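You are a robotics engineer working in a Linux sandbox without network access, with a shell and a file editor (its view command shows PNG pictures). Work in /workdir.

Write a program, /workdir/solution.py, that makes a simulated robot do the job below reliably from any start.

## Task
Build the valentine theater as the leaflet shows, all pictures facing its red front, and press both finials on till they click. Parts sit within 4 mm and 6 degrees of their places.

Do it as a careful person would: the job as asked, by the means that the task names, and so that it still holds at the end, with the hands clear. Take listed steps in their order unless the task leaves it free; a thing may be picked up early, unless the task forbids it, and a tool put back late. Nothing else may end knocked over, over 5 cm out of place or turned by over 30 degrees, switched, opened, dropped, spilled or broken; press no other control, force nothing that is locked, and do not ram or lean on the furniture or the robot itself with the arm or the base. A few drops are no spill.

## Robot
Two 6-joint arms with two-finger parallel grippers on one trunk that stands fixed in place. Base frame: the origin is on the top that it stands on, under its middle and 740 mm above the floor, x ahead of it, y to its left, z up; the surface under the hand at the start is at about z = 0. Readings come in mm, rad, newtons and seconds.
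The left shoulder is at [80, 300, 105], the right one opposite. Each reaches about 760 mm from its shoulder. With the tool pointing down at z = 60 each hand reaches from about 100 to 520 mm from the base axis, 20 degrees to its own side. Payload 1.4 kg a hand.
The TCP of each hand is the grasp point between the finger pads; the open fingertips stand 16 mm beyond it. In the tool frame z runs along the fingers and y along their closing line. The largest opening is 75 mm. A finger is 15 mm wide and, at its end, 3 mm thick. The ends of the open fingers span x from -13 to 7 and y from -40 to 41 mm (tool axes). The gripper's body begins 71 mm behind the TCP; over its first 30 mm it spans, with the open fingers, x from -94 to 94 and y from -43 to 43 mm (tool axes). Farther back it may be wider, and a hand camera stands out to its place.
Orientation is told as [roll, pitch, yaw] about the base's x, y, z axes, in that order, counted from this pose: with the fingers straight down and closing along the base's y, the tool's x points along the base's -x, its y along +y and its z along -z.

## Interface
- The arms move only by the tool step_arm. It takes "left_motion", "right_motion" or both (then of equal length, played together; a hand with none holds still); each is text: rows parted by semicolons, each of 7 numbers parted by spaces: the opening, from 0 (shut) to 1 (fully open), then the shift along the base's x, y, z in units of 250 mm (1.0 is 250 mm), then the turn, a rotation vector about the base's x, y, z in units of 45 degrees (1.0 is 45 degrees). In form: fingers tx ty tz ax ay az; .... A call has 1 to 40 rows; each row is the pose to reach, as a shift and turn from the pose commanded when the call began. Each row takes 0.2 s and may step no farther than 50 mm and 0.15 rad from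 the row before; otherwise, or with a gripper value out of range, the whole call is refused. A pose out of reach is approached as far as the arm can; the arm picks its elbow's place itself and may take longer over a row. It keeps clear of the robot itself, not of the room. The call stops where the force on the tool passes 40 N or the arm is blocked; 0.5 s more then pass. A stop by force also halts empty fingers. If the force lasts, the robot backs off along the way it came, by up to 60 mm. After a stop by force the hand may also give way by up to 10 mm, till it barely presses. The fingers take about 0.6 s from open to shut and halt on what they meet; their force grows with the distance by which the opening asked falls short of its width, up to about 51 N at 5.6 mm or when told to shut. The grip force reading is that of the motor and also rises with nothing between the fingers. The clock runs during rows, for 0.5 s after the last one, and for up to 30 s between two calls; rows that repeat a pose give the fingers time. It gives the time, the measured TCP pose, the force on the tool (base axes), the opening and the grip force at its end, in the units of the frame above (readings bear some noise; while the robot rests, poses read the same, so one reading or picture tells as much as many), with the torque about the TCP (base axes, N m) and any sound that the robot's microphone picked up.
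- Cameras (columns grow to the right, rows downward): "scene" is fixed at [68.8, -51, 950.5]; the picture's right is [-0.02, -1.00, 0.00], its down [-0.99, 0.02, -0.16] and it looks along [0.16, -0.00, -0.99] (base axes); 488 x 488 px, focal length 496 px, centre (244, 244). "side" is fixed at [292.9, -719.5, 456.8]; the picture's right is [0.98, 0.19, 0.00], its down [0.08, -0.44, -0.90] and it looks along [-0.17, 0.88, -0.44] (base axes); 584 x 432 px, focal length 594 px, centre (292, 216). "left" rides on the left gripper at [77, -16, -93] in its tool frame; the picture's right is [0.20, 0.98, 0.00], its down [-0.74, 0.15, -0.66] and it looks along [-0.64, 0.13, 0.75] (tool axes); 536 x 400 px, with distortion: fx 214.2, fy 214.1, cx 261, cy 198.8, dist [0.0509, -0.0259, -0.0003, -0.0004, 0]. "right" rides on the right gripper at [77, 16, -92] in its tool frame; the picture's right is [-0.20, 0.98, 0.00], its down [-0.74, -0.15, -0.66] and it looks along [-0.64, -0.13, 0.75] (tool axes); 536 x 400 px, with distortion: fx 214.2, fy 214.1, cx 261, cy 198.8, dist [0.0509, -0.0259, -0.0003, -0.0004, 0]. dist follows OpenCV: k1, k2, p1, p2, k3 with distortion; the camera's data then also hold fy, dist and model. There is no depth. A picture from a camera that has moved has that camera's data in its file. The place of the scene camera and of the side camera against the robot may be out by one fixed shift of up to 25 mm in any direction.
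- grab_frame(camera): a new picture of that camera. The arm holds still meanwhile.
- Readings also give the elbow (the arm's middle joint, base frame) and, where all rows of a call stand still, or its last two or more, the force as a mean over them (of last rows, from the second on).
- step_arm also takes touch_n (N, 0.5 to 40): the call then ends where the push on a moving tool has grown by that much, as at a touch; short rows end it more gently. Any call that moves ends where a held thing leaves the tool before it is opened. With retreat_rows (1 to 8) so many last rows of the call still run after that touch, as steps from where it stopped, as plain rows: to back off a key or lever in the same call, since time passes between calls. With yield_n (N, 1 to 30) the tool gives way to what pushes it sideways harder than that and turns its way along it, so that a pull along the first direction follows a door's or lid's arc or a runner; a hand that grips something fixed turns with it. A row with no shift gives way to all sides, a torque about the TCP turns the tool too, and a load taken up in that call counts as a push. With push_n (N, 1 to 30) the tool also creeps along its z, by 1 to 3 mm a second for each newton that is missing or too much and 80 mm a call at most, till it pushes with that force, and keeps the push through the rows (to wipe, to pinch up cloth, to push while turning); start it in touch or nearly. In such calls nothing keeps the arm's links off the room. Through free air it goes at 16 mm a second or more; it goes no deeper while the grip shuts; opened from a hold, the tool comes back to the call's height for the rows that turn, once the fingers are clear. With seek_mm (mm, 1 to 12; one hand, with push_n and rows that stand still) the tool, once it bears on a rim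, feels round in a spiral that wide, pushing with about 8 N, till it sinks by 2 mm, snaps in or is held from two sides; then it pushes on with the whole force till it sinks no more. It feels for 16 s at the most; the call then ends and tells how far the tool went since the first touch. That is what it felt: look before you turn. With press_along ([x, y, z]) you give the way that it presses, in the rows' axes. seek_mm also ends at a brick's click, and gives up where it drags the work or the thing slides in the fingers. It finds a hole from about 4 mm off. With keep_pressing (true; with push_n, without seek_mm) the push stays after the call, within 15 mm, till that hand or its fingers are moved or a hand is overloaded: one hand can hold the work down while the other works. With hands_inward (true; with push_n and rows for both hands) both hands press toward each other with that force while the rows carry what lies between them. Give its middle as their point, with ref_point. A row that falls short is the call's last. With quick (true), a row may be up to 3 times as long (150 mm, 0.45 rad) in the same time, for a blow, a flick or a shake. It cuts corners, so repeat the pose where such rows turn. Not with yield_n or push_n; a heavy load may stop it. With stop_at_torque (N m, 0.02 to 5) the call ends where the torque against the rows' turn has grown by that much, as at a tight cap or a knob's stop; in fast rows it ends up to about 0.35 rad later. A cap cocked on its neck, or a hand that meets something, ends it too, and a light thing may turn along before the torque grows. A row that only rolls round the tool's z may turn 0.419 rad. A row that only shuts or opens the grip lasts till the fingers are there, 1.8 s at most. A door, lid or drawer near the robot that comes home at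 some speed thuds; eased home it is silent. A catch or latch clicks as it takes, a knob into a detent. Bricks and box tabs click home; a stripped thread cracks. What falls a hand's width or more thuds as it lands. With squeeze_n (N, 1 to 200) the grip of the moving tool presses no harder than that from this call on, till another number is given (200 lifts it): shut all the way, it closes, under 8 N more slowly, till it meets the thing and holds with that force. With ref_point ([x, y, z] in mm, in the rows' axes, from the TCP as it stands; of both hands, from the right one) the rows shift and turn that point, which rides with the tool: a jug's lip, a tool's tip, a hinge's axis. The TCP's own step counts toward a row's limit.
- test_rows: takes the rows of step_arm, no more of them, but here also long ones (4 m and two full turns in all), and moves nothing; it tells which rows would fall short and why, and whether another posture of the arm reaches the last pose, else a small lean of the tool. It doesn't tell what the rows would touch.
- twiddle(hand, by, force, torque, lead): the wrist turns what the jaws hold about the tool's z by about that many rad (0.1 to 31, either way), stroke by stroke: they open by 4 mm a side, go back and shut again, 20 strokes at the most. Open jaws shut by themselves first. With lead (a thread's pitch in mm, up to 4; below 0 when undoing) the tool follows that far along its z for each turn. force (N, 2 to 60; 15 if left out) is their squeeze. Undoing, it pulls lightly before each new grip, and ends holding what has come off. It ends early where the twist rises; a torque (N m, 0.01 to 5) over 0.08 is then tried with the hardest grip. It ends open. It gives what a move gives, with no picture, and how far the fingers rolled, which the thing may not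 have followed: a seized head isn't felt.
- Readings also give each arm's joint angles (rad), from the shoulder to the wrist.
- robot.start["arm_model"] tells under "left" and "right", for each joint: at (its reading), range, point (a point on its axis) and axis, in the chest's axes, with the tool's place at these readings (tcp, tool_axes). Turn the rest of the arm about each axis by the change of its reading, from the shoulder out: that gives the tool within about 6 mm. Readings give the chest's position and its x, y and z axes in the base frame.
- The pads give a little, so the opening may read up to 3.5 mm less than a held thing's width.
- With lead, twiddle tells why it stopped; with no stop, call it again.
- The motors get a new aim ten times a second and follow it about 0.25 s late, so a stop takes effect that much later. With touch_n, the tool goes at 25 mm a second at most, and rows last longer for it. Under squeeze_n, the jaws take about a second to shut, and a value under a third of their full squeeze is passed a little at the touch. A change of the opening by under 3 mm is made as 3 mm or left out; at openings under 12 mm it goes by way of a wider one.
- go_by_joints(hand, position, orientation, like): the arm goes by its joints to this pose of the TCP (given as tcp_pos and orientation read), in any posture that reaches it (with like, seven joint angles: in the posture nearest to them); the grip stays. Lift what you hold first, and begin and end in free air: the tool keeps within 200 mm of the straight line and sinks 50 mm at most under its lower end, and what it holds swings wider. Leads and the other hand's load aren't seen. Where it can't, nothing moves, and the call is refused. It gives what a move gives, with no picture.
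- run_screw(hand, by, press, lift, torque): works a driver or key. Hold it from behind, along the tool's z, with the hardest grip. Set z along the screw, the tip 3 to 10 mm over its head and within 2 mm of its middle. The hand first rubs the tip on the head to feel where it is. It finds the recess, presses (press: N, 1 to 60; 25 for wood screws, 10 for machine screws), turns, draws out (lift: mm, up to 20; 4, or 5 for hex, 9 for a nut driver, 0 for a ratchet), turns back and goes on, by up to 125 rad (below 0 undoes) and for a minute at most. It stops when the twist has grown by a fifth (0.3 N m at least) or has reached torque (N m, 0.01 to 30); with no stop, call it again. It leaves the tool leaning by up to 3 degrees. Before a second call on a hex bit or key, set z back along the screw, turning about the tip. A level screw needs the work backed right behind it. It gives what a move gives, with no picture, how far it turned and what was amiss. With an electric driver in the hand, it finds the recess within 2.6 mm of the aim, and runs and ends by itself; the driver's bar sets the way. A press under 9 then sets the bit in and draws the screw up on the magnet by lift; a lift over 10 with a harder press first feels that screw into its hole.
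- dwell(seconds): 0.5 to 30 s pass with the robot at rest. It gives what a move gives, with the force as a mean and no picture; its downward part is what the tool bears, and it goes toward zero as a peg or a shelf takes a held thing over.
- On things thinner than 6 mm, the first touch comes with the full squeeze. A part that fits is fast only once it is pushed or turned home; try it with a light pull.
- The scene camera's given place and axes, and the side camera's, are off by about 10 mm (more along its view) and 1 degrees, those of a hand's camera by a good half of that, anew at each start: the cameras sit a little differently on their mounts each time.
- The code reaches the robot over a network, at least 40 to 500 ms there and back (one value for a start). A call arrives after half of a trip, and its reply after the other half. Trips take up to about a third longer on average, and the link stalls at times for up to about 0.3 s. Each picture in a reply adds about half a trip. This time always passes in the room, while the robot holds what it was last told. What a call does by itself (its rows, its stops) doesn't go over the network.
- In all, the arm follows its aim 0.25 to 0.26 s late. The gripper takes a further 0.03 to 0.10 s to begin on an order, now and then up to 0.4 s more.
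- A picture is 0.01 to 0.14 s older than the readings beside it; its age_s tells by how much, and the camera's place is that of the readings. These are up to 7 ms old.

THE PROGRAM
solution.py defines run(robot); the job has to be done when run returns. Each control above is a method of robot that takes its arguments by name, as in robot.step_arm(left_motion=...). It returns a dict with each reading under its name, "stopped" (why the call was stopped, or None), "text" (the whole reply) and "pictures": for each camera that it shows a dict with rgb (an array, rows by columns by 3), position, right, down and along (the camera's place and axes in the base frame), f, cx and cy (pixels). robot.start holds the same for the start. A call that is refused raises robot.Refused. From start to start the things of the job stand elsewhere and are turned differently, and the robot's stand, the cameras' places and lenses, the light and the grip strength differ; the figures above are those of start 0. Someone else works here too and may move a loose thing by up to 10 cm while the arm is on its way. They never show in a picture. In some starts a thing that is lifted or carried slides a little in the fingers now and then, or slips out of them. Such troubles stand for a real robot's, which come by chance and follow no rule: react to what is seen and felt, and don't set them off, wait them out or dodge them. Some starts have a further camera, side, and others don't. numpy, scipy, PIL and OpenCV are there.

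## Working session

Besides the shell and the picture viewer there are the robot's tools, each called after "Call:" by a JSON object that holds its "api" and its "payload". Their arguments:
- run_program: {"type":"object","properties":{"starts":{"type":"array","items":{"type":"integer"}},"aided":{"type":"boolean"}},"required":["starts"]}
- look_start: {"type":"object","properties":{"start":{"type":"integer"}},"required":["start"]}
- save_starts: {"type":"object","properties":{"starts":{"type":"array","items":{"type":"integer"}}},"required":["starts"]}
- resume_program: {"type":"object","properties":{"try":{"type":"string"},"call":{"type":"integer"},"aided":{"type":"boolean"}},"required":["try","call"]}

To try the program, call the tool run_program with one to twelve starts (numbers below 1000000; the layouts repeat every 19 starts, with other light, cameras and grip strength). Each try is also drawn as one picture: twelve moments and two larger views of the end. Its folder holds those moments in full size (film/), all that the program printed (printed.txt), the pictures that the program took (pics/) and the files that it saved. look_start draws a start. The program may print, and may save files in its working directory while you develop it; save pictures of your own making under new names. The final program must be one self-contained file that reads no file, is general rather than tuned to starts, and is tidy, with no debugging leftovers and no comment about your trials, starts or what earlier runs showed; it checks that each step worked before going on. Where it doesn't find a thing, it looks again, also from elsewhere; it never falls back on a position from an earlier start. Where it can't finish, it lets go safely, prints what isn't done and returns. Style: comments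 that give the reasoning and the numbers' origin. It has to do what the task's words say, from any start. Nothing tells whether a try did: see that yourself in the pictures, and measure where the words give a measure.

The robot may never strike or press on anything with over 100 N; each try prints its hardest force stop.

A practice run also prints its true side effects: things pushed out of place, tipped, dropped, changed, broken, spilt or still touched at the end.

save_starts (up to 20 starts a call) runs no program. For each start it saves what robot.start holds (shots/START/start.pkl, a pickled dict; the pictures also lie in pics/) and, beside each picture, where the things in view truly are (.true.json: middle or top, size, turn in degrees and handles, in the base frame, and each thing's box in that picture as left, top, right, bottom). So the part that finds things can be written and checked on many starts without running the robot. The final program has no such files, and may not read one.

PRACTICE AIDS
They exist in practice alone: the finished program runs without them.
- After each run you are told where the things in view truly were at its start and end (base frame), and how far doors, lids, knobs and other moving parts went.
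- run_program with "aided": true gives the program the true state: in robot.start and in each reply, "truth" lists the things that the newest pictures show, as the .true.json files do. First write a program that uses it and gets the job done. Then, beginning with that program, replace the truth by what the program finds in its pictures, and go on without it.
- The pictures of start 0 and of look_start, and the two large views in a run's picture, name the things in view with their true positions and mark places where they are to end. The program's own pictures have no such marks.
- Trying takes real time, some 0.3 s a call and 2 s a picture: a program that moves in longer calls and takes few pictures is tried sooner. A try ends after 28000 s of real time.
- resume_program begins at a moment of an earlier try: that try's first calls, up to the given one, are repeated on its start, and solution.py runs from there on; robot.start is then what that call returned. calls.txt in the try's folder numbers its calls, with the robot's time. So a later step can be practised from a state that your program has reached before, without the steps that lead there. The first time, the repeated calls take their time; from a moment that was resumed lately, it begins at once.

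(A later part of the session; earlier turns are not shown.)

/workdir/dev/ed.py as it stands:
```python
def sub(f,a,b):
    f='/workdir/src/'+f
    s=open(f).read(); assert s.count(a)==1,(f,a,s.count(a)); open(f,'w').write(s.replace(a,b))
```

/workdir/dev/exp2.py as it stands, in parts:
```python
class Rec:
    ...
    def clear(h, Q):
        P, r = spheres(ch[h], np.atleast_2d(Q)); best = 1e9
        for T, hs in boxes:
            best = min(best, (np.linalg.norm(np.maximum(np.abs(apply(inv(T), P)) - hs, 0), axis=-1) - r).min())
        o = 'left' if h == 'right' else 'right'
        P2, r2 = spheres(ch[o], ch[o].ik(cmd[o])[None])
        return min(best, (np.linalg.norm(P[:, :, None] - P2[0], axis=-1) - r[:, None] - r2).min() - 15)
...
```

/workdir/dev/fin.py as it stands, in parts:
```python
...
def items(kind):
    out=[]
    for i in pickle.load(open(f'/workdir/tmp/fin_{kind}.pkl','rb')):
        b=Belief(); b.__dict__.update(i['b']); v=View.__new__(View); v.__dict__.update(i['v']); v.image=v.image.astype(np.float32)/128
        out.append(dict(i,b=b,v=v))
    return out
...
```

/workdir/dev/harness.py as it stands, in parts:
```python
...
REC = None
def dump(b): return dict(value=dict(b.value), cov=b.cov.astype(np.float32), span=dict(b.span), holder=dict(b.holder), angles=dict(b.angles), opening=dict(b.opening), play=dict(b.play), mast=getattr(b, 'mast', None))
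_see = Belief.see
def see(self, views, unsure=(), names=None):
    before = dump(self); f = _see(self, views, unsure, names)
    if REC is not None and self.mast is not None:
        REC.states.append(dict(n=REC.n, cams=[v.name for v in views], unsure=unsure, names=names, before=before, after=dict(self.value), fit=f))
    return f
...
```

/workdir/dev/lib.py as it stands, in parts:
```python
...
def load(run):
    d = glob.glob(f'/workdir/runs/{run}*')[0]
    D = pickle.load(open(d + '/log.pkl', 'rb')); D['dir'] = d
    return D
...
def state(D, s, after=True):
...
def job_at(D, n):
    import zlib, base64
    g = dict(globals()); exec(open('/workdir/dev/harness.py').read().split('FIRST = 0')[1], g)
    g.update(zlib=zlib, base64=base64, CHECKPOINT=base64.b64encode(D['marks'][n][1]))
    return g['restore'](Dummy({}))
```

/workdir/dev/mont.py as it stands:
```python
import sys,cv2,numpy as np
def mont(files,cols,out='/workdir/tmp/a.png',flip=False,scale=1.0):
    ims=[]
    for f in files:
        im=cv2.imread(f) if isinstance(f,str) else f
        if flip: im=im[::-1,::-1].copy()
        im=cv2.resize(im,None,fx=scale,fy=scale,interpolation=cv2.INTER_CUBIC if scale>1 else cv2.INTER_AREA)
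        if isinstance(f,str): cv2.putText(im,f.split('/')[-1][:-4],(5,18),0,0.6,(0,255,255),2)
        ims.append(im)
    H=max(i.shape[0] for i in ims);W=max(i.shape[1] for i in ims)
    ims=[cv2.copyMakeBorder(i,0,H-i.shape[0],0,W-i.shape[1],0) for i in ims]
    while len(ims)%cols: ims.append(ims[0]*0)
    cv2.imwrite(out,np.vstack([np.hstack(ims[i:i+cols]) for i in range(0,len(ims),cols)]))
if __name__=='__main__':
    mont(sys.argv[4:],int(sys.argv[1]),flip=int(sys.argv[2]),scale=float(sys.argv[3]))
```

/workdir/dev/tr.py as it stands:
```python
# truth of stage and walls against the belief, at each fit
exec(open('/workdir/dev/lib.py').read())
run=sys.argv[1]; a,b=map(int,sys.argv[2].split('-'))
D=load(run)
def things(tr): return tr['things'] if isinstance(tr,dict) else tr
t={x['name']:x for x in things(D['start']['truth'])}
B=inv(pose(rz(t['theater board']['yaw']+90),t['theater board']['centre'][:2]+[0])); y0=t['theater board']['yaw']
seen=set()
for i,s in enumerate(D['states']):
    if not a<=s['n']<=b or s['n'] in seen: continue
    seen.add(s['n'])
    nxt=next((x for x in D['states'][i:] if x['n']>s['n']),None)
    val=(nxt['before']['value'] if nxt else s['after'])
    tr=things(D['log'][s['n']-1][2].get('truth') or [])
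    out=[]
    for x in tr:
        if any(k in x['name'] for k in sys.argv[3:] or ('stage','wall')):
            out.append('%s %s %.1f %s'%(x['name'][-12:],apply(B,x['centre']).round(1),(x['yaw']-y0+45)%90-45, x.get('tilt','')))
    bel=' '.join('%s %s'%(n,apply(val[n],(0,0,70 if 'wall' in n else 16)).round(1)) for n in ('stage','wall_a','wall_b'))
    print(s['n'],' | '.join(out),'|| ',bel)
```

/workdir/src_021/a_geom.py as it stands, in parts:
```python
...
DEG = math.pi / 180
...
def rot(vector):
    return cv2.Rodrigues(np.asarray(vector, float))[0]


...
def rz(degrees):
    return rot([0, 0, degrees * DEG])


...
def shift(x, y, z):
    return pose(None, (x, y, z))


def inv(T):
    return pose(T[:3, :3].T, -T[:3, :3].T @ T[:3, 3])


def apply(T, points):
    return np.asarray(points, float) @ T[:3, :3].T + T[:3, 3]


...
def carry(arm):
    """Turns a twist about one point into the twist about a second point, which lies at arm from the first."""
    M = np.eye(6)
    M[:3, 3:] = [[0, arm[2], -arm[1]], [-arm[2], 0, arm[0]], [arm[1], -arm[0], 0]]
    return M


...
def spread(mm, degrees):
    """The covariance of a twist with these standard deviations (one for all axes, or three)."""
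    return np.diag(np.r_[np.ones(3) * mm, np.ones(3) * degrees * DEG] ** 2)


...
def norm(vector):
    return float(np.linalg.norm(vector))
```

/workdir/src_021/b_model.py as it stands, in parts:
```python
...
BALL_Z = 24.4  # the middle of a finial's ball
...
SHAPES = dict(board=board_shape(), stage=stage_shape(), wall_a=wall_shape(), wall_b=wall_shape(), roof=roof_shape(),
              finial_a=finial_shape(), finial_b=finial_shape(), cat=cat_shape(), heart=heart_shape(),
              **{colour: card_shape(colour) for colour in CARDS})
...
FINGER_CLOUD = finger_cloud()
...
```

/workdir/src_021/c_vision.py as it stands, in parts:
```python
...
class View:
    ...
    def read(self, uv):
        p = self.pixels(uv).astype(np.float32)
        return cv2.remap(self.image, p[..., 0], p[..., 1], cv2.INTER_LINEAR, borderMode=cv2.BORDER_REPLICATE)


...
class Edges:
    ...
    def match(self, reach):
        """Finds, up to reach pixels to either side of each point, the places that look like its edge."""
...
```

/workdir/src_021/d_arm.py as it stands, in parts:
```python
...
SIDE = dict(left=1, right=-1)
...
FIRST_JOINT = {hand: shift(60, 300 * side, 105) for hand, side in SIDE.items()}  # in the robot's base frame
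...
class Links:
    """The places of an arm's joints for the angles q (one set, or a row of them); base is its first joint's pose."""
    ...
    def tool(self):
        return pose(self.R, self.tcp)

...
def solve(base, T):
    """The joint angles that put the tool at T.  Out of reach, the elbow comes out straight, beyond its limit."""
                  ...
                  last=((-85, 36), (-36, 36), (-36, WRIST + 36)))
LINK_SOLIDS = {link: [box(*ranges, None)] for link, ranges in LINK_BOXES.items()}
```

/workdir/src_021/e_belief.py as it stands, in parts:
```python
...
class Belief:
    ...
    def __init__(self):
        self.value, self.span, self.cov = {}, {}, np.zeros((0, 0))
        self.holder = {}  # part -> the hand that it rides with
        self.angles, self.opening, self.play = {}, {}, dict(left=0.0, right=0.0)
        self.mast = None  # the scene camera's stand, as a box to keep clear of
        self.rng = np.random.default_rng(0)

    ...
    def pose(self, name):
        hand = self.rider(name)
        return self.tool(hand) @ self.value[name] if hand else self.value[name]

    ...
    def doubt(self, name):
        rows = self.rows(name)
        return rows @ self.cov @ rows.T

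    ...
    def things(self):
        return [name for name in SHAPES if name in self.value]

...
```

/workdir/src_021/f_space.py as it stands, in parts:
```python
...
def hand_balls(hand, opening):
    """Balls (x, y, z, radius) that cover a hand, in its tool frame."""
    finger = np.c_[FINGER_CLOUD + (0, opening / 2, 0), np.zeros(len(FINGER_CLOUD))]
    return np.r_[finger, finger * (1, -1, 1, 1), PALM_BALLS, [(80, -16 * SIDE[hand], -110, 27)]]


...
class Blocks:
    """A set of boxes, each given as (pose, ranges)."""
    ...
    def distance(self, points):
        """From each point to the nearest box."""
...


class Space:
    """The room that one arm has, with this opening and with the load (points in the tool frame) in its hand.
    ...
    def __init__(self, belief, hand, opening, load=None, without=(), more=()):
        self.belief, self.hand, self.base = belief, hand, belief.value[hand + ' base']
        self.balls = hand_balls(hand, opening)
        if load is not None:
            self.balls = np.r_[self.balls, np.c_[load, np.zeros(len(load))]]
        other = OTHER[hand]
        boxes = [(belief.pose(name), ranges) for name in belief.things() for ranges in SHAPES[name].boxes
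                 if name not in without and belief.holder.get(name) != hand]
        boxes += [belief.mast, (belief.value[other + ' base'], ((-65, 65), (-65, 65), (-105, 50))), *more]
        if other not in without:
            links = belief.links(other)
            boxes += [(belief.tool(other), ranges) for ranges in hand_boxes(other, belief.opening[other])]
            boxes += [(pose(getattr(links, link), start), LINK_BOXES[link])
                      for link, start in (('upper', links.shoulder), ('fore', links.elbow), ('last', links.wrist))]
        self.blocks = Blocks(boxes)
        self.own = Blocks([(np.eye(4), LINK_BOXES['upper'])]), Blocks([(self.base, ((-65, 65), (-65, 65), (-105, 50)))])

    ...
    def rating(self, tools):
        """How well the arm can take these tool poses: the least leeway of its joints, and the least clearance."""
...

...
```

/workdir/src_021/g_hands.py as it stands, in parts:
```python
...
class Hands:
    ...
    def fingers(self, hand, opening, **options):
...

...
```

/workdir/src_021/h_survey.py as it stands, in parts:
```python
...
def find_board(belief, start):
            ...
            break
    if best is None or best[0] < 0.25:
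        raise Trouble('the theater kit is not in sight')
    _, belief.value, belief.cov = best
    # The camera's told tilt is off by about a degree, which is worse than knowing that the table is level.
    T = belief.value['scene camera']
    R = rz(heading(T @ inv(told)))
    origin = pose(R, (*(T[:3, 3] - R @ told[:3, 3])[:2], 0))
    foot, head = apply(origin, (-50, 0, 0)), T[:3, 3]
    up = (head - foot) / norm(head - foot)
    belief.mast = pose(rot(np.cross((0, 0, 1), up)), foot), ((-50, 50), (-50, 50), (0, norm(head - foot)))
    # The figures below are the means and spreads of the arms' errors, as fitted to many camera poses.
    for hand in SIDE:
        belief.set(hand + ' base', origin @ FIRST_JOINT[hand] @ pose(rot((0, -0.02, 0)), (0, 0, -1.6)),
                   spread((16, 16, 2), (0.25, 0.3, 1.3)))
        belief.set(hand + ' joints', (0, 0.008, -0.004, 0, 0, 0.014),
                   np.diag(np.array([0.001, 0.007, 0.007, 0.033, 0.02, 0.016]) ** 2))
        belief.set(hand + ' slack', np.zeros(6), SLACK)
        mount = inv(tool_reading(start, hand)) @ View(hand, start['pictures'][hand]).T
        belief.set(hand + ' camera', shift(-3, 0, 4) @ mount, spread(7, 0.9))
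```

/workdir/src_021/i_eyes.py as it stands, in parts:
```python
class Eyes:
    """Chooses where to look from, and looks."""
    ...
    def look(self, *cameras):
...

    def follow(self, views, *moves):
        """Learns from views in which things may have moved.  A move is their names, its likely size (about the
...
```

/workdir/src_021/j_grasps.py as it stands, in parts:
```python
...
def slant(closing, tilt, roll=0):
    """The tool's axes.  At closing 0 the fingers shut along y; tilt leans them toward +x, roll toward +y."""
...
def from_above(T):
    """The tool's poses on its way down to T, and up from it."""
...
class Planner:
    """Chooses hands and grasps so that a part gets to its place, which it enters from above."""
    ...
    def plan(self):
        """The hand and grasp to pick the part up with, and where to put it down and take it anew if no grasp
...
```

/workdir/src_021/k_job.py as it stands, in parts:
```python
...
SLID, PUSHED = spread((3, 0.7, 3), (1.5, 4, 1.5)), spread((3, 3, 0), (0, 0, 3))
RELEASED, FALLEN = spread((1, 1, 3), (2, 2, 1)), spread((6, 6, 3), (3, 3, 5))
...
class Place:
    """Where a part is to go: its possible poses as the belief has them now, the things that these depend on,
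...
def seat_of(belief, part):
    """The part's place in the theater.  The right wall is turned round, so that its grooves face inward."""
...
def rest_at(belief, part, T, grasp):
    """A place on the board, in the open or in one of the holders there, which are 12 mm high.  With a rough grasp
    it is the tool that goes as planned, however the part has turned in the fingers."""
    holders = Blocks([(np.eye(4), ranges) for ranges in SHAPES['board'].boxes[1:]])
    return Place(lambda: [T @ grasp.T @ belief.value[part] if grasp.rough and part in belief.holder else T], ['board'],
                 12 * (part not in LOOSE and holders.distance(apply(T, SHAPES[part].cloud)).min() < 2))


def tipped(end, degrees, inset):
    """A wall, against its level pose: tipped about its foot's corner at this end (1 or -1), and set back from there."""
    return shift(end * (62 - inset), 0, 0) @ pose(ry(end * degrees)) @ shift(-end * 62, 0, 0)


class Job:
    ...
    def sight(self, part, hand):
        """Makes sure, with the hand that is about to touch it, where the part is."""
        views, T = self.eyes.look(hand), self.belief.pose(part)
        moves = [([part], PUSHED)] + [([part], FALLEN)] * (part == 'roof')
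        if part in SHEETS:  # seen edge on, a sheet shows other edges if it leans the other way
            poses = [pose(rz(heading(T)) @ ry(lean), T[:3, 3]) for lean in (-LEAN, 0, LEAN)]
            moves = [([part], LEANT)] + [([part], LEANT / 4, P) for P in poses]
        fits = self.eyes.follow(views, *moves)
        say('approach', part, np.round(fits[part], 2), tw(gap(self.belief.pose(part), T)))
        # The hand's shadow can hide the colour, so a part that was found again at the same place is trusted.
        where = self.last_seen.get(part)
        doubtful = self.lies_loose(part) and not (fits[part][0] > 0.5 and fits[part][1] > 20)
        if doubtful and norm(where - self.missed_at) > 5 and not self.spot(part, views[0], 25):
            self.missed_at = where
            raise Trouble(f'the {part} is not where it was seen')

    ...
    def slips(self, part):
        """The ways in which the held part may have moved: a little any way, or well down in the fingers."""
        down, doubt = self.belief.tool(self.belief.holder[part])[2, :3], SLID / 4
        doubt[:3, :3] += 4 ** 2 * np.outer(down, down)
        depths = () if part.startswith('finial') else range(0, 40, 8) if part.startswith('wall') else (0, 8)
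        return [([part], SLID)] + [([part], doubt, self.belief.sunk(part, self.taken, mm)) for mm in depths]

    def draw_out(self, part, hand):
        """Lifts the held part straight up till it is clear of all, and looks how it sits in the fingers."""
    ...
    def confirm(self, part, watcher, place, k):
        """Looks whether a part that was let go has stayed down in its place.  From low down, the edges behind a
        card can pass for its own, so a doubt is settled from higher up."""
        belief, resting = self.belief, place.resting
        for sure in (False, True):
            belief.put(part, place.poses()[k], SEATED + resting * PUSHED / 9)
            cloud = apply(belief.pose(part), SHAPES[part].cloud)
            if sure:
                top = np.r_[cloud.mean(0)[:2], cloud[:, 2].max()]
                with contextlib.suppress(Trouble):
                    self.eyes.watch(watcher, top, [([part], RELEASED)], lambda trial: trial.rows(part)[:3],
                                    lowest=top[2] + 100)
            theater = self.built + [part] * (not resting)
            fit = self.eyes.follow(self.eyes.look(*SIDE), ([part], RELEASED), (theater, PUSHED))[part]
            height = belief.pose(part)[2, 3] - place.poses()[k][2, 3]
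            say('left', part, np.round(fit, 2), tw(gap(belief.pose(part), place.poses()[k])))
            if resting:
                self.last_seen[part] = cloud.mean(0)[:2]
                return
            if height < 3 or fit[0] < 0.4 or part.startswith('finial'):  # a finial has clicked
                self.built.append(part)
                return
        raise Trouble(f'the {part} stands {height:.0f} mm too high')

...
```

```bash
cd /workdir && export OMP_NUM_THREADS=1; python3 - <<'E'
exec(open('dev/ed.py').read())
sub('e_belief.py',"""        self.mast = None  # the scene camera's stand, as a box to keep clear of
""","")
sub('f_space.py',"""        boxes += [belief.mast, (belief.value[other + ' base'], ((-65, 65), (-65, 65), (-105, 50))), *more]
""","""        boxes += [(self.base @ inv(FIRST_JOINT[hand]), TRUNK), (belief.value[other + ' base'], ARM_FOOT), *more]
""")
sub('f_space.py',"""Blocks([(self.base, ((-65, 65), (-65, 65), (-105, 50)))])""","""Blocks([(self.base, ARM_FOOT)])""")
sub('d_arm.py',"""LINK_SOLIDS = {link""","""# Boxes round an arm's foot, from its first joint, and round the robot's trunk, in the base frame.
ARM_FOOT, TRUNK = ((-65, 65), (-65, 65), (-105, 50)), ((-250, 50), (-55, 55), (0, 900))
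LINK_SOLIDS = {link""")
sub('h_survey.py',"""    foot, head = apply(origin, (-50, 0, 0)), T[:3, 3]
    up = (head - foot) / norm(head - foot)
    belief.mast = pose(rot(np.cross((0, 0, 1), up)), foot), ((-50, 50), (-50, 50), (0, norm(head - foot)))
""","")
s=open('dev/harness.py').read()
s=s.replace(", mast=getattr(b, 'mast', None))",")").replace("self.mast is not None","'left base' in self.value")
open('dev/harness.py','w').write(s)
E
cat > dev/t65.py <<'E'
exec(open('/workdir/dev/lib.py').read())
D=load('021_start102'); n=[n for n,(l,_) in D['marks'].items() if l=='cat'][0]
job=job_at(D,n); b=job.belief; P=Planner(b,'cat',seat_of(b,'cat')); print(P.plan(),P.note)
D=load('021_start107'); job=job_at(D,532); b=job.belief; part='finial_a'
P=Planner(b,part,seat_of(b,part)); Q=b.pose(part); print(Q)
cloud, middle = apply(Q, SHAPES[part].cloud), apply(Q, (0, 0, 17)); middle[2]=15.6
print(middle, P.others.distance(middle[None]), {k:b.pose(k)[:3,3] for k in ('finial_b','cat','stage')})
tips = hand_balls('left', P.FORK)[:2 * len(FINGER_CLOUD), :3]
way=rz(185)[:,0]; track = middle + np.outer(np.linspace(0, 60, 13), way); print(P.others.distance(track))
for c in (0,180):
  for tilt in (-15,0,15,30):
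    for roll in (-40,-30,-20,20,30,40):
        R=slant(c,tilt,roll)
        if R[1,2]<0: continue
        T = pose(R, middle - R @ (0, 0, 10)); ends = apply(T, tips)
        T = shift(0, 0, middle[2] - 6.6 - ends[:, 2].min()) @ T
        behind = (cloud @ way).min() - (ends[ends[:, 2] < ends[:, 2].min() + 18] @ way).max()
        tools = from_above(shift(*(behind - 5) * way) @ T)
        tools += [shift(*(behind * way + point - middle)) @ T for point in track[1:]]
        sp=Space(b,'right',10,without=(part,'left'))
        print(c,tilt,roll,np.round(sp.rating(tools),2), round(behind))
E
python3 dev/t65.py
```

```text
('left', <__main__.Grasp object at 0x7ff4d4c739b0>, None) 3.35
[[ -0.1    0.01  -1.   -49.78]
 [ -0.    -1.    -0.01 -91.95]
 [ -1.    -0.     0.1   13.94]
 [  0.     0.     0.     1.  ]]
[-66.7  -92.11  15.6 ] [10.45] {'finial_b': array([-127.08, -125.04,    6.04]), 'cat': array([ -99.8 , -187.59,    6.1 ]), 'stage': array([-0.04,  0.4 , -0.  ])}
[10.45 10.88 11.31 11.74 12.19 13.81 16.82 20.62 24.04 22.03 20.89 19.88 18.87]
0 -15 20 [ 0.48 -4.02] -27
0 -15 30 [0.63 0.  ] -27
0 -15 40 [0.65 0.  ] -27
0 0 20 [ 0.72 -5.5 ] -26
0 0 30 [ 0.59 -2.57] -26
0 0 40 [ 0.48 -8.53] -27
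0 15 20 [ 0.56 -5.98] -29
0 15 30 [ 0.43 -3.9 ] -28
0 15 40 [  0.32 -13.3 ] -28
0 30 20 [ 0.4  -6.21] -31
0 30 30 [ 0.27 -3.21] -30
0 30 40 [  0.17 -12.17] -31
180 -15 -40 [-0.5  0. ] -115
180 -15 -30 [-0.35  0.  ] -50
180 -15 -20 [-0.27  0.  ] -42
180 0 -40 [-0.37  0.  ] -41
180 0 -30 [-0.34  0.  ] -40
180 0 -20 [-0.29  0.  ] -34
180 15 -40 [-0.39  0.  ] -34
180 15 -30 [-0.39  0.  ] -33
180 15 -20 [-0.37  0.  ] -33
180 30 -40 [-0.46  0.  ] -29
180 30 -30 [-0.47  0.  ] -29
180 30 -20 [-0.47  0.  ] -28
```

```bash
cd /workdir && export OMP_NUM_THREADS=1; cat >> dev/lib.py <<'E'
def culprit(b, hand, opening, tools, without=()):
    """which ball meets which thing"""
    sp=Space(b,hand,opening,without=without); worst=(1e9,)
    for i,U in enumerate(tools):
        q=solve(sp.base,U); L=Links(sp.base,q[None]); pts=apply(U,sp.balls[:,:3]); r=sp.balls[:,3]
        arm = np.stack([L.knuckle, L.knuckle - 55 * L.last[..., 0], (L.shoulder + L.elbow) / 2]+ [L.elbow + (L.wrist - L.elbow) * share for share in (0, 0.25, 0.5, 0.75, 1)], 1)[0]
        pts=np.r_[pts,arm]; r=np.r_[r,[48]*8]
        for name in b.things():
            if name in without: continue
            d=Blocks([(b.pose(name),x) for x in SHAPES[name].boxes]).distance(pts)-r; k=d.argmin()
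            if d[k]<worst[0]: worst=(round(float(d[k]),1),i,name,sp.balls[k] if k<len(sp.balls) else 'arm%d'%(k-len(sp.balls)))
    return worst
E
sed -i 's/print(c,tilt,roll,np.round(sp.rating(tools),2), round(behind))/c==0 and print(c,tilt,roll,np.round(sp.rating(tools),2), round(behind), culprit(b,"right",10,tools,(part,"left")))/' dev/t65.py; python3 dev/t65.py | tail -12
```

```text
0 -15 20 [ 0.48 -4.02] -27 (-4.0, 0, 'roof', array([ -9.,  31., -75.,  16.]))
0 -15 30 [0.63 0.  ] -27 (0.0, 2, 'stage', array([-6. ,  7.3, 15.5,  0. ]))
0 -15 40 [0.65 0.  ] -27 (0.0, 2, 'stage', array([-6. ,  7.3, 15.5,  0. ]))
0 0 20 [ 0.72 -5.5 ] -26 (-5.5, 0, 'roof', array([ -9.,  31., -75.,  16.]))
0 0 30 [ 0.59 -2.57] -26 (-2.6, 14, 'cat', array([ -9., -31., -75.,  16.]))
0 0 40 [ 0.48 -8.53] -27 (-8.5, 14, 'cat', array([ -9., -31., -75.,  16.]))
0 15 20 [ 0.56 -5.98] -29 (-6.0, 0, 'roof', array([-32.,  31., -75.,  16.]))
0 15 30 [ 0.43 -3.9 ] -28 (-3.9, 13, 'cat', array([ -9., -31., -75.,  16.]))
0 15 40 [  0.32 -13.3 ] -28 (-13.3, 14, 'cat', array([ -9., -31., -75.,  16.]))
0 30 20 [ 0.4  -6.21] -31 (-6.2, 0, 'roof', array([-32.,  31., -75.,  16.]))
0 30 30 [ 0.27 -3.21] -30 (-3.2, 14, 'cat', array([-32., -31., -75.,  16.]))
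0 30 40 [  0.17 -12.17] -31 (-12.2, 12, 'cat', array([ -9., -31., -75.,  16.]))
```

```bash
cd /workdir && export OMP_NUM_THREADS=1; cat dev/zoom.py; python3 dev/tr.py 021_start103 540-700 finial | head -20; CAM=lr python3 dev/zoom.py 021_start103 finial_a 45 4 4 544 550 552 556 561 569 690
```

```text
exec(open('/workdir/dev/lib.py').read())
# zoom.py run part radius scale cols n... : overlays round a part
D=load(sys.argv[1]); ims=[]; part=sys.argv[2]
for n in map(int,sys.argv[6:]):
    s=[s for s in D['states'] if s['n']+D.get('first',0)==n][int(os.environ.get('K',0))]
    b,vs=state(D,s)
    for v in vs:
        if v.name[0] not in os.environ.get('CAM','lrs'): continue
        c=apply(b.pose(part),SHAPES[part].cloud.mean(0))
        im=overlay(b,v,s=float(sys.argv[4]),crop=(c,float(sys.argv[3]))); cv2.putText(im,'%d %s'%(n,v.name[:5]),(3,16),0,0.6,(0,255,255),2); ims.append(im)
mont(ims,int(sys.argv[5]))
544 gold finial [-24. 189.  16.] -12.0 83 | gold finial [-127. -125.   23.] 0.0 0 ||  stage [-0. -0. 16.] wall_a [ 10.1 -63.7  82.5] wall_b [ 9.9 63.6 82.4]
548 gold finial [-24. 189.  16.] -12.0 83 | gold finial [-127. -125.   23.] 0.0 0 ||  stage [-0.1 -0.1 16. ] wall_a [  9.9 -63.8  82.5] wall_b [ 9.9 63.5 82.4]
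550 gold finial [-24. 189.  16.] -12.0 83 | gold finial [-127. -125.   23.] 0.0 0 ||  stage [-0.1 -0.1 16. ] wall_a [  9.8 -63.8  82.5] wall_b [ 9.9 63.5 82.4]
552 gold finial [-24. 189.  16.] -12.0 83 | gold finial [-127. -125.   23.] 0.0 0 ||  stage [-0.1 -0.1 16. ] wall_a [  9.8 -63.8  82.5] wall_b [ 9.9 63.6 82.4]
556 gold finial [-25. 189.  39.] -11.0 84 | gold finial [-127. -125.   23.] 0.0 0 ||  stage [-0.2 -0.1 16. ] wall_a [  9.8 -63.8  82.5] wall_b [ 9.9 63.5 82.4]
561 gold finial [ 12.  65. 197.] 19.0 12 | gold finial [-127. -125.   23.] 0.0 0 ||  stage [-0.3 -0.2 16. ] wall_a [  9.6 -64.1  82.5] wall_b [ 9.8 63.4 82.4]
569 gold finial [ 10.  63. 176.] 20.0 12 | gold finial [-127. -125.   23.] 0.0 0 ||  stage [-0.3 -0.3 16. ] wall_a [  9.5 -64.2  82.5] wall_b [ 9.8 63.3 82.4]
580 gold finial [ 11.  63. 178.] 20.0 13 | gold finial [-127. -125.   23.] 0.0 0 ||  stage [-0.2 -0.3 16. ] wall_a [  9.5 -64.3  82.5] wall_b [ 9.9 63.2 82.4]
593 gold finial [ 10.  64. 178.] 20.0 14 | gold finial [-127. -125.   23.] 0.0 0 ||  stage [-0.2 -0.4 16. ] wall_a [  9.5 -64.3  82.5] wall_b [10.  63.  82.4]
605 gold finial [ 10.  63. 177.] 20.0 15 | gold finial [-127. -125.   23.] 0.0 0 ||  stage [-0.3 -0.5 16. ] wall_a [  9.4 -64.5  82.5] wall_b [ 9.8 62.8 82.4]
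616 gold finial [  9.  62. 178.] 20.0 15 | gold finial [-127. -125.   23.] 0.0 0 ||  stage [-0.2 -0.6 16. ] wall_a [  9.4 -64.5  82.5] wall_b [ 9.9 62.7 82.4]
628 gold finial [ 11.  65. 177.] 21.0 16 | gold finial [-127. -125.   23.] 0.0 0 ||  stage [-0.2 -0.6 16. ] wall_a [  9.4 -64.5  82.5] wall_b [ 9.9 62.8 82.4]
641 gold finial [  9.  63. 178.] 20.0 15 | gold finial [-127. -125.   23.] 0.0 0 ||  stage [-0.1 -0.6 16. ] wall_a [  9.5 -64.5  82.5] wall_b [10.1 62.7 82.4]
652 gold finial [ 11.  64. 178.] 21.0 15 | gold finial [-127. -125.   23.] 0.0 0 ||  stage [-0.1 -0.6 16. ] wall_a [  9.5 -64.5  82.5] wall_b [10.1 62.7 82.4]
664 gold finial [ 10.  63. 177.] 21.0 16 | gold finial [-127. -125.   23.] 0.0 0 ||  stage [ 0.1 -0.5 16. ] wall_a [  9.6 -64.5  82.5] wall_b [10.3 62.8 82.4]
676 gold finial [ 10.  66. 176.] 21.0 15 | gold finial [-127. -125.   23.] 0.0 0 ||  stage [-0.  -0.7 16. ] wall_a [  9.6 -64.6  82.5] wall_b [10.2 62.4 82.4]
686 gold finial [ 12.  59. 194.] 21.0 16 | gold finial [-127. -125.   23.] 0.0 0 ||  stage [ 0.  -0.6 16. ] wall_a [  9.6 -64.5  82.5] wall_b [10.3 62.7 82.4]
690 gold finial [ 10.  63. 196.] 22.0 15 | gold finial [-127. -125.   23.] 0.0 0 ||  stage [ 0.1 -0.6 16. ] wall_a [  9.4 -64.5  82.4] wall_b [10.6 62.7 82.3]
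698 gold finial [ 10.  64. 177.] 21.0 15 | gold finial [-127. -125.   23.] 0.0 0 ||  stage [ 0.  -0.5 16. ] wall_a [  9.3 -64.4  82.4] wall_b [10.5 62.8 82.3]
```

View /workdir/tmp/a.png

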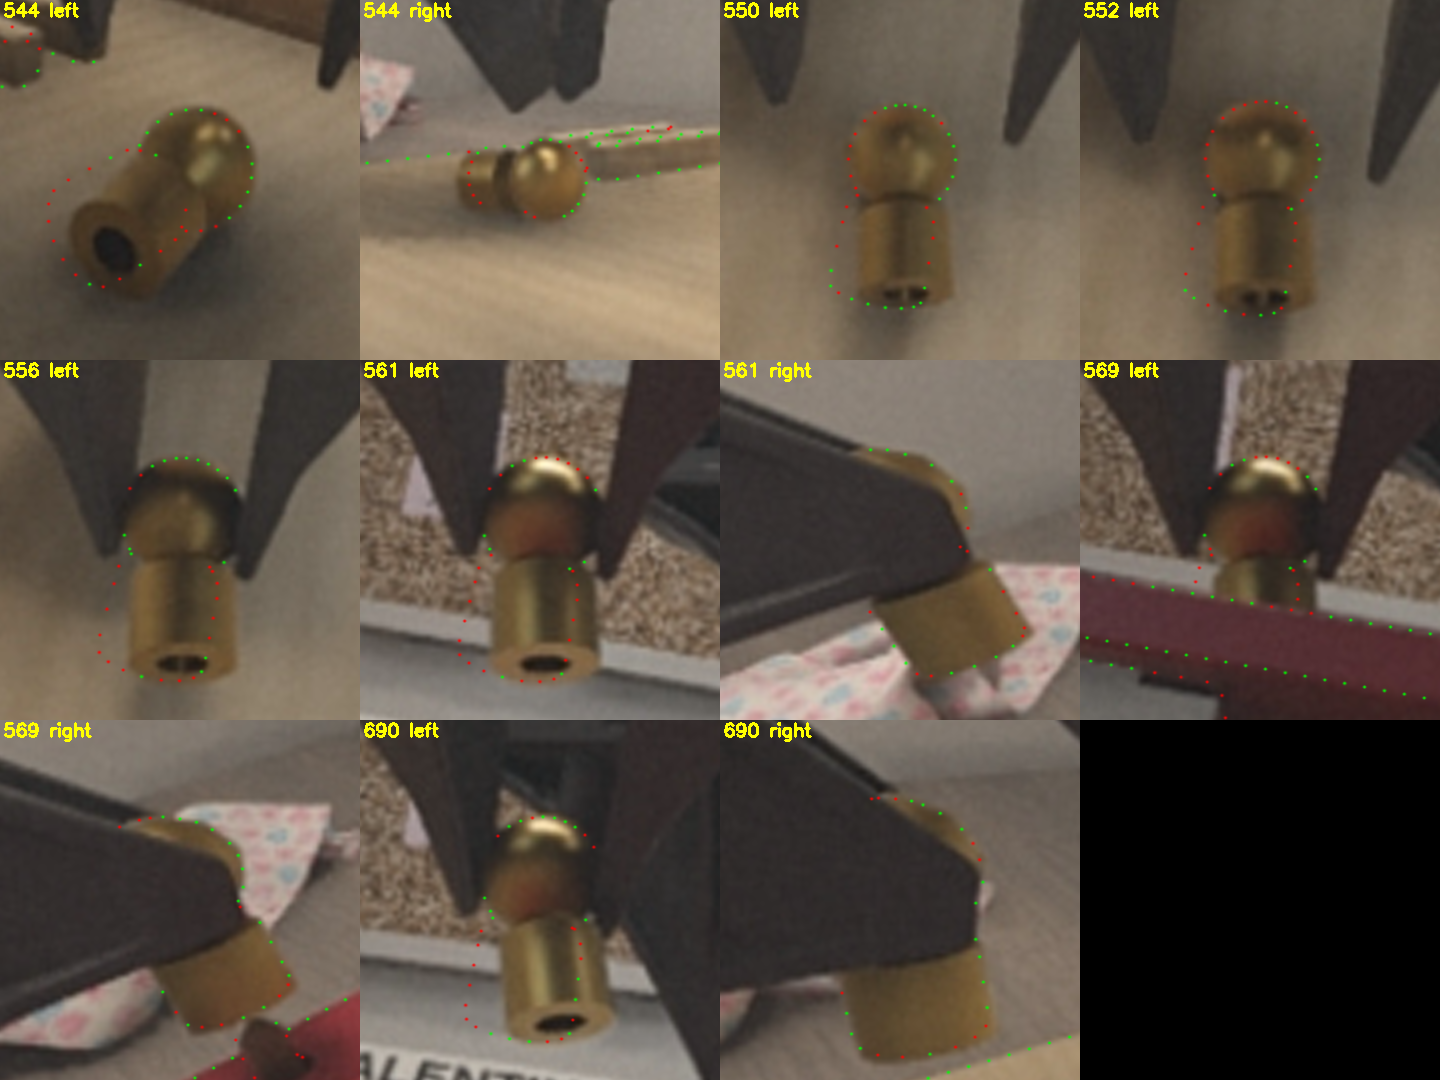

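```bash
cd /workdir && export OMP_NUM_THREADS=1; python3 - <<'E'
exec(open('dev/ed.py').read())
sub('k_job.py',"""def tipped(end""","""def swung(belief, part):
    \"\"\"A finial turns easily about its ball, on the board and in the fingers: that move, for finials only.\"\"\"
    if not part.startswith('finial'):
        return []
    if part in belief.holder:
        return [([part], spread(0.5, 9))]
    lever = carry(-BALL_Z * belief.pose(part)[:3, 2])
    return [([part], lever @ spread((1.5, 1.5, 0), (0, 0, 12)) @ lever.T)]


def tipped(end""")
sub('k_job.py',"""        moves = [([part], PUSHED)] + [([part], FALLEN)] * (part == 'roof')
""","""        moves = [([part], PUSHED)] + [([part], FALLEN)] * (part == 'roof') + swung(self.belief, part)
""")
sub('k_job.py',"""        down, doubt = self.belief.tool(self.belief.holder[part])[2, :3], SLID / 4
        doubt[:3, :3] += 4 ** 2 * np.outer(down, down)
        depths = () if part.startswith('finial') else range(0, 40, 8) if part.startswith('wall') else (0, 8)
        return [([part], SLID)] + [([part], doubt, self.belief.sunk(part, self.taken, mm)) for mm in depths]
""","""        down, doubt = self.belief.tool(self.belief.holder[part])[2, :3], SLID / 4
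        doubt[:3, :3] += 4 ** 2 * np.outer(down, down)
        depths = range(0, 40 if part.startswith('wall') else 16, 8)
        sunk = [([part], doubt, self.belief.sunk(part, self.taken, mm)) for mm in depths]
        return [([part], SLID)] + (swung(self.belief, part) or sunk)
""")
sub('k_job.py',"""            fit = self.eyes.follow(self.eyes.look(*SIDE), ([part], RELEASED), (theater, PUSHED))[part]
""","""            moves = [([part], RELEASED), (theater, PUSHED)] + swung(belief, part) * resting
            fit = self.eyes.follow(self.eyes.look(*SIDE), *moves)[part]
""")
sub('k_job.py',"""    \"\"\"A place on the board, in the open or in one of the holders there, which are 12 mm high.  With a rough grasp
    it is the tool that goes as planned, however the part has turned in the fingers.\"\"\"
    holders = Blocks([(np.eye(4), ranges) for ranges in SHAPES['board'].boxes[1:]])
    return Place(lambda: [T @ grasp.T @ belief.value[part] if grasp.rough and part in belief.holder else T], ['board'],
""","""    \"\"\"A place on the board, in the open or in one of the holders there, which are 12 mm high.  With a finial
    it is the tool that goes as planned, however the finial has turned in the fingers.\"\"\"
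    holders = Blocks([(np.eye(4), ranges) for ranges in SHAPES['board'].boxes[1:]])
    by_tool = part.startswith('finial')
    return Place(lambda: [T @ grasp.T @ belief.value[part] if by_tool and part in belief.holder else T], ['board'],
""")
E
cat dev/t57.py; cat src/a_geom.py | sed -n 20,100p
```

```text
# replays the looks before each grasp of a sheet
exec(open('/workdir/dev/lib.py').read())
import re
log=[]
def say(*a): log.append(a)
def tw(g): return np.r_[g[:3],g[3:]/DEG].round(1)
class H: pass
for d in sorted(sum((glob.glob('/workdir/runs/%s*'%r) for r in sys.argv[1:]),[])):
    run=d.split('/')[-1]; D=load(run); out=[]; seen={}
    for l in open(d+'/said.txt'):
        m=re.match(r'\[(\d+)\] approach (\S+)',l)
        if not m or m.group(2) not in SHEETS: continue
        n,part=int(m.group(1)),m.group(2); seen[part]=seen.get(part,0)+1
        if seen[part]>2: continue
        s=[s for s in D['states'] if s['n']==n][0]; b,vs=state(D,s,False)
        job=Job.__new__(Job); job.belief=b; h=H(); h.belief=b; job.eyes=Eyes(h); job.eyes.look=lambda *c: vs; job.last_seen={}
        log.clear(); job.sight(part,vs[0].name.split()[0]); T=b.pose(part)
        lean=math.degrees(math.asin(T[0,2])); old=math.degrees(math.asin(s['after'][part][0,2]))
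        out.append('%s %.1f%s(%.2f)'%(part[:2],lean,'*[%.1f]'%old if any(a[0]=='WIDE' for a in log) else '',job.eyes.fits[part][0]))
    print(run[4:],' '.join(out),flush=True)
from scipy.spatial import ConvexHull
from scipy.spatial.transform import Rotation

# ---------------------------------------------------------------- poses
# A pose is a 4 x 4 matrix; a twist is a shift and a rotation vector, six numbers.

DEG = math.pi / 180
DOWN = np.diag([-1.0, 1.0, -1.0])  # the tool's axes with the fingers straight down


def rot(vector):
    return cv2.Rodrigues(np.asarray(vector, float))[0]


def rx(degrees):
    return rot([degrees * DEG, 0, 0])


def ry(degrees):
    return rot([0, degrees * DEG, 0])


def rz(degrees):
    return rot([0, 0, degrees * DEG])


def pose(R=None, at=(0, 0, 0)):
    T = np.eye(4)
    if R is not None:
        T[:3, :3] = R
    T[:3, 3] = at
    return T


def shift(x, y, z):
    return pose(None, (x, y, z))


def inv(T):
    return pose(T[:3, :3].T, -T[:3, :3].T @ T[:3, 3])


def apply(T, points):
    return np.asarray(points, float) @ T[:3, :3].T + T[:3, 3]


def nudge(T, twist):
    """T shifted, and turned about its own origin."""
    return pose(rot(twist[3:]) @ T[:3, :3], T[:3, 3] + twist[:3])


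def gap(A, B):
    """The twist that nudges B onto A."""
    return np.r_[A[:3, 3] - B[:3, 3], Rotation.from_matrix(A[:3, :3] @ B[:3, :3].T).as_rotvec()]


def carry(arm):
    """Turns a twist about one point into the twist about a second point, which lies at arm from the first."""
    M = np.eye(6)
    M[:3, 3:] = [[0, arm[2], -arm[1]], [-arm[2], 0, arm[0]], [arm[1], -arm[0], 0]]
    return M


def both(R):
    """Turns a twist's two halves by R."""
    return np.kron(np.eye(2), R)


def spread(mm, degrees):
    """The covariance of a twist with these standard deviations (one for all axes, or three)."""
    return np.diag(np.r_[np.ones(3) * mm, np.ones(3) * degrees * DEG] ** 2)


def heading(T):
    return math.atan2(T[1, 0], T[0, 0]) / DEG


def norm(vector):
    return float(np.linalg.norm(vector))
```

```bash
cd /workdir && export OMP_NUM_THREADS=1; cat > dev/t66.py <<'E'
# replays the looks at finials with the swing hypothesis
exec(open('/workdir/dev/lib.py').read())
import re
log=[]
def say(*a): log.append(a)
def tw(g): return np.r_[g[:3],g[3:]/DEG].round(1)
class H: pass
for d in sorted(sum((glob.glob('/workdir/runs/%s*'%r) for r in sys.argv[1:]),[])):
    run=d.split('/')[-1]; D=load(run); out=[]; part=None; count=0; fits=[]
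    t={x['name']:x for x in D['start']['truth']['things']} if isinstance(D['start']['truth'],dict) else {x['name']:x for x in D['start']['truth']}
    B=inv(pose(rz(t['theater board']['yaw']+90),t['theater board']['centre'][:2]+[0]))
    for l in open(d+'/said.txt'):
        m=re.match(r'\[(\d+)\] (\S+) (\S+)',l)
        if not m: continue
        if m.group(2)=='PLAN': part=m.group(3)
        if m.group(2) not in ('approach','lifted','check','left') or not part or not part.startswith('finial'): continue
        n=int(m.group(1)); count+=1
        if count>22: break
        s=[s for s in D['states'] if s['n']==n][0]; b,vs=state(D,s,False)
        if part not in b.value or (m.group(2)=='left' and b.pose(part)[2,3]>100): continue
        h=H(); h.belief=b; eyes=Eyes(h); log.clear()
        eyes.follow(vs,*swung(b,part)); fits.append(eyes.fits[part][0])
        tr=D['log'][n-1][2].get('truth') or []; tr=tr['things'] if isinstance(tr,dict) else tr
        cand=[apply(B,x['centre']) for x in tr if 'finial' in x['name']]; c=apply(b.pose(part),(0,0,17.2))
        for a in log:
            if a[0]=='WIDE': out.append('%d %s %s->%s %s err %s'%(n,m.group(2),a[3][0],a[4][0],a[5][3:],min((c-p for p in cand),key=norm).round(1) if cand else '?'))
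    print(run[4:],len(fits),'min %.2f'%min(fits or [0]),' | '.join(out),flush=True)
E
(timeout 560 python3 dev/t66.py 021_ > tmp/o1.txt 2>&1 &  timeout 560 python3 dev/t66.py 020_ 019_ > tmp/o2.txt 2>&1; wait); cat tmp/o1.txt tmp/o2.txt | cut -c1-900
```

```text
start100 10 min 0.36 
start101 16 min 0.24 
start102 16 min 0.15 
start103 22 min 0.21 544 left 0.37->0.53 [-0.1 -0.  13.1] err [ 0.3  0.4 -0.4] | 690 check 0.34->0.52 [-15.3   1.1  -0.3] err [ 0.3  0.4 -0.3]
start104 16 min 0.16 
start105 10 min 0.25 
start106 10 min 0.46 
start107 8 min 0.30 
start108 10 min 0.39 
start109 10 min 0.44 
start110 10 min 0.49 
start111 10 min 0.26 
start55 10 min 0.25 
start61 10 min 0.30 
start65 16 min 0.32 
start66 10 min 0.32 
start67 10 min 0.24 
start68 10 min 0.45 
start69 10 min 0.32 
start70 10 min 0.46 
start71 10 min 0.46 
start72 17 min 0.01 
start73 10 min 0.46 
start74 10 min 0.36 
start72 10 min 0.40 
start75 10 min 0.49 
start76 16 min 0.23 
start77 16 min 0.23 
start78 10 min 0.29 
start79 17 min 0.00 
start80 10 min 0.30 
start81 0 min 0.00 
start82 16 min 0.18 
start83 10 min 0.46 549 check 0.38->0.58 [-5.3 -2.9  6.8] err [ 0.2 -0.2  0.9]
start87 10 min 0.46 
start88 0 min 0.00 
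```

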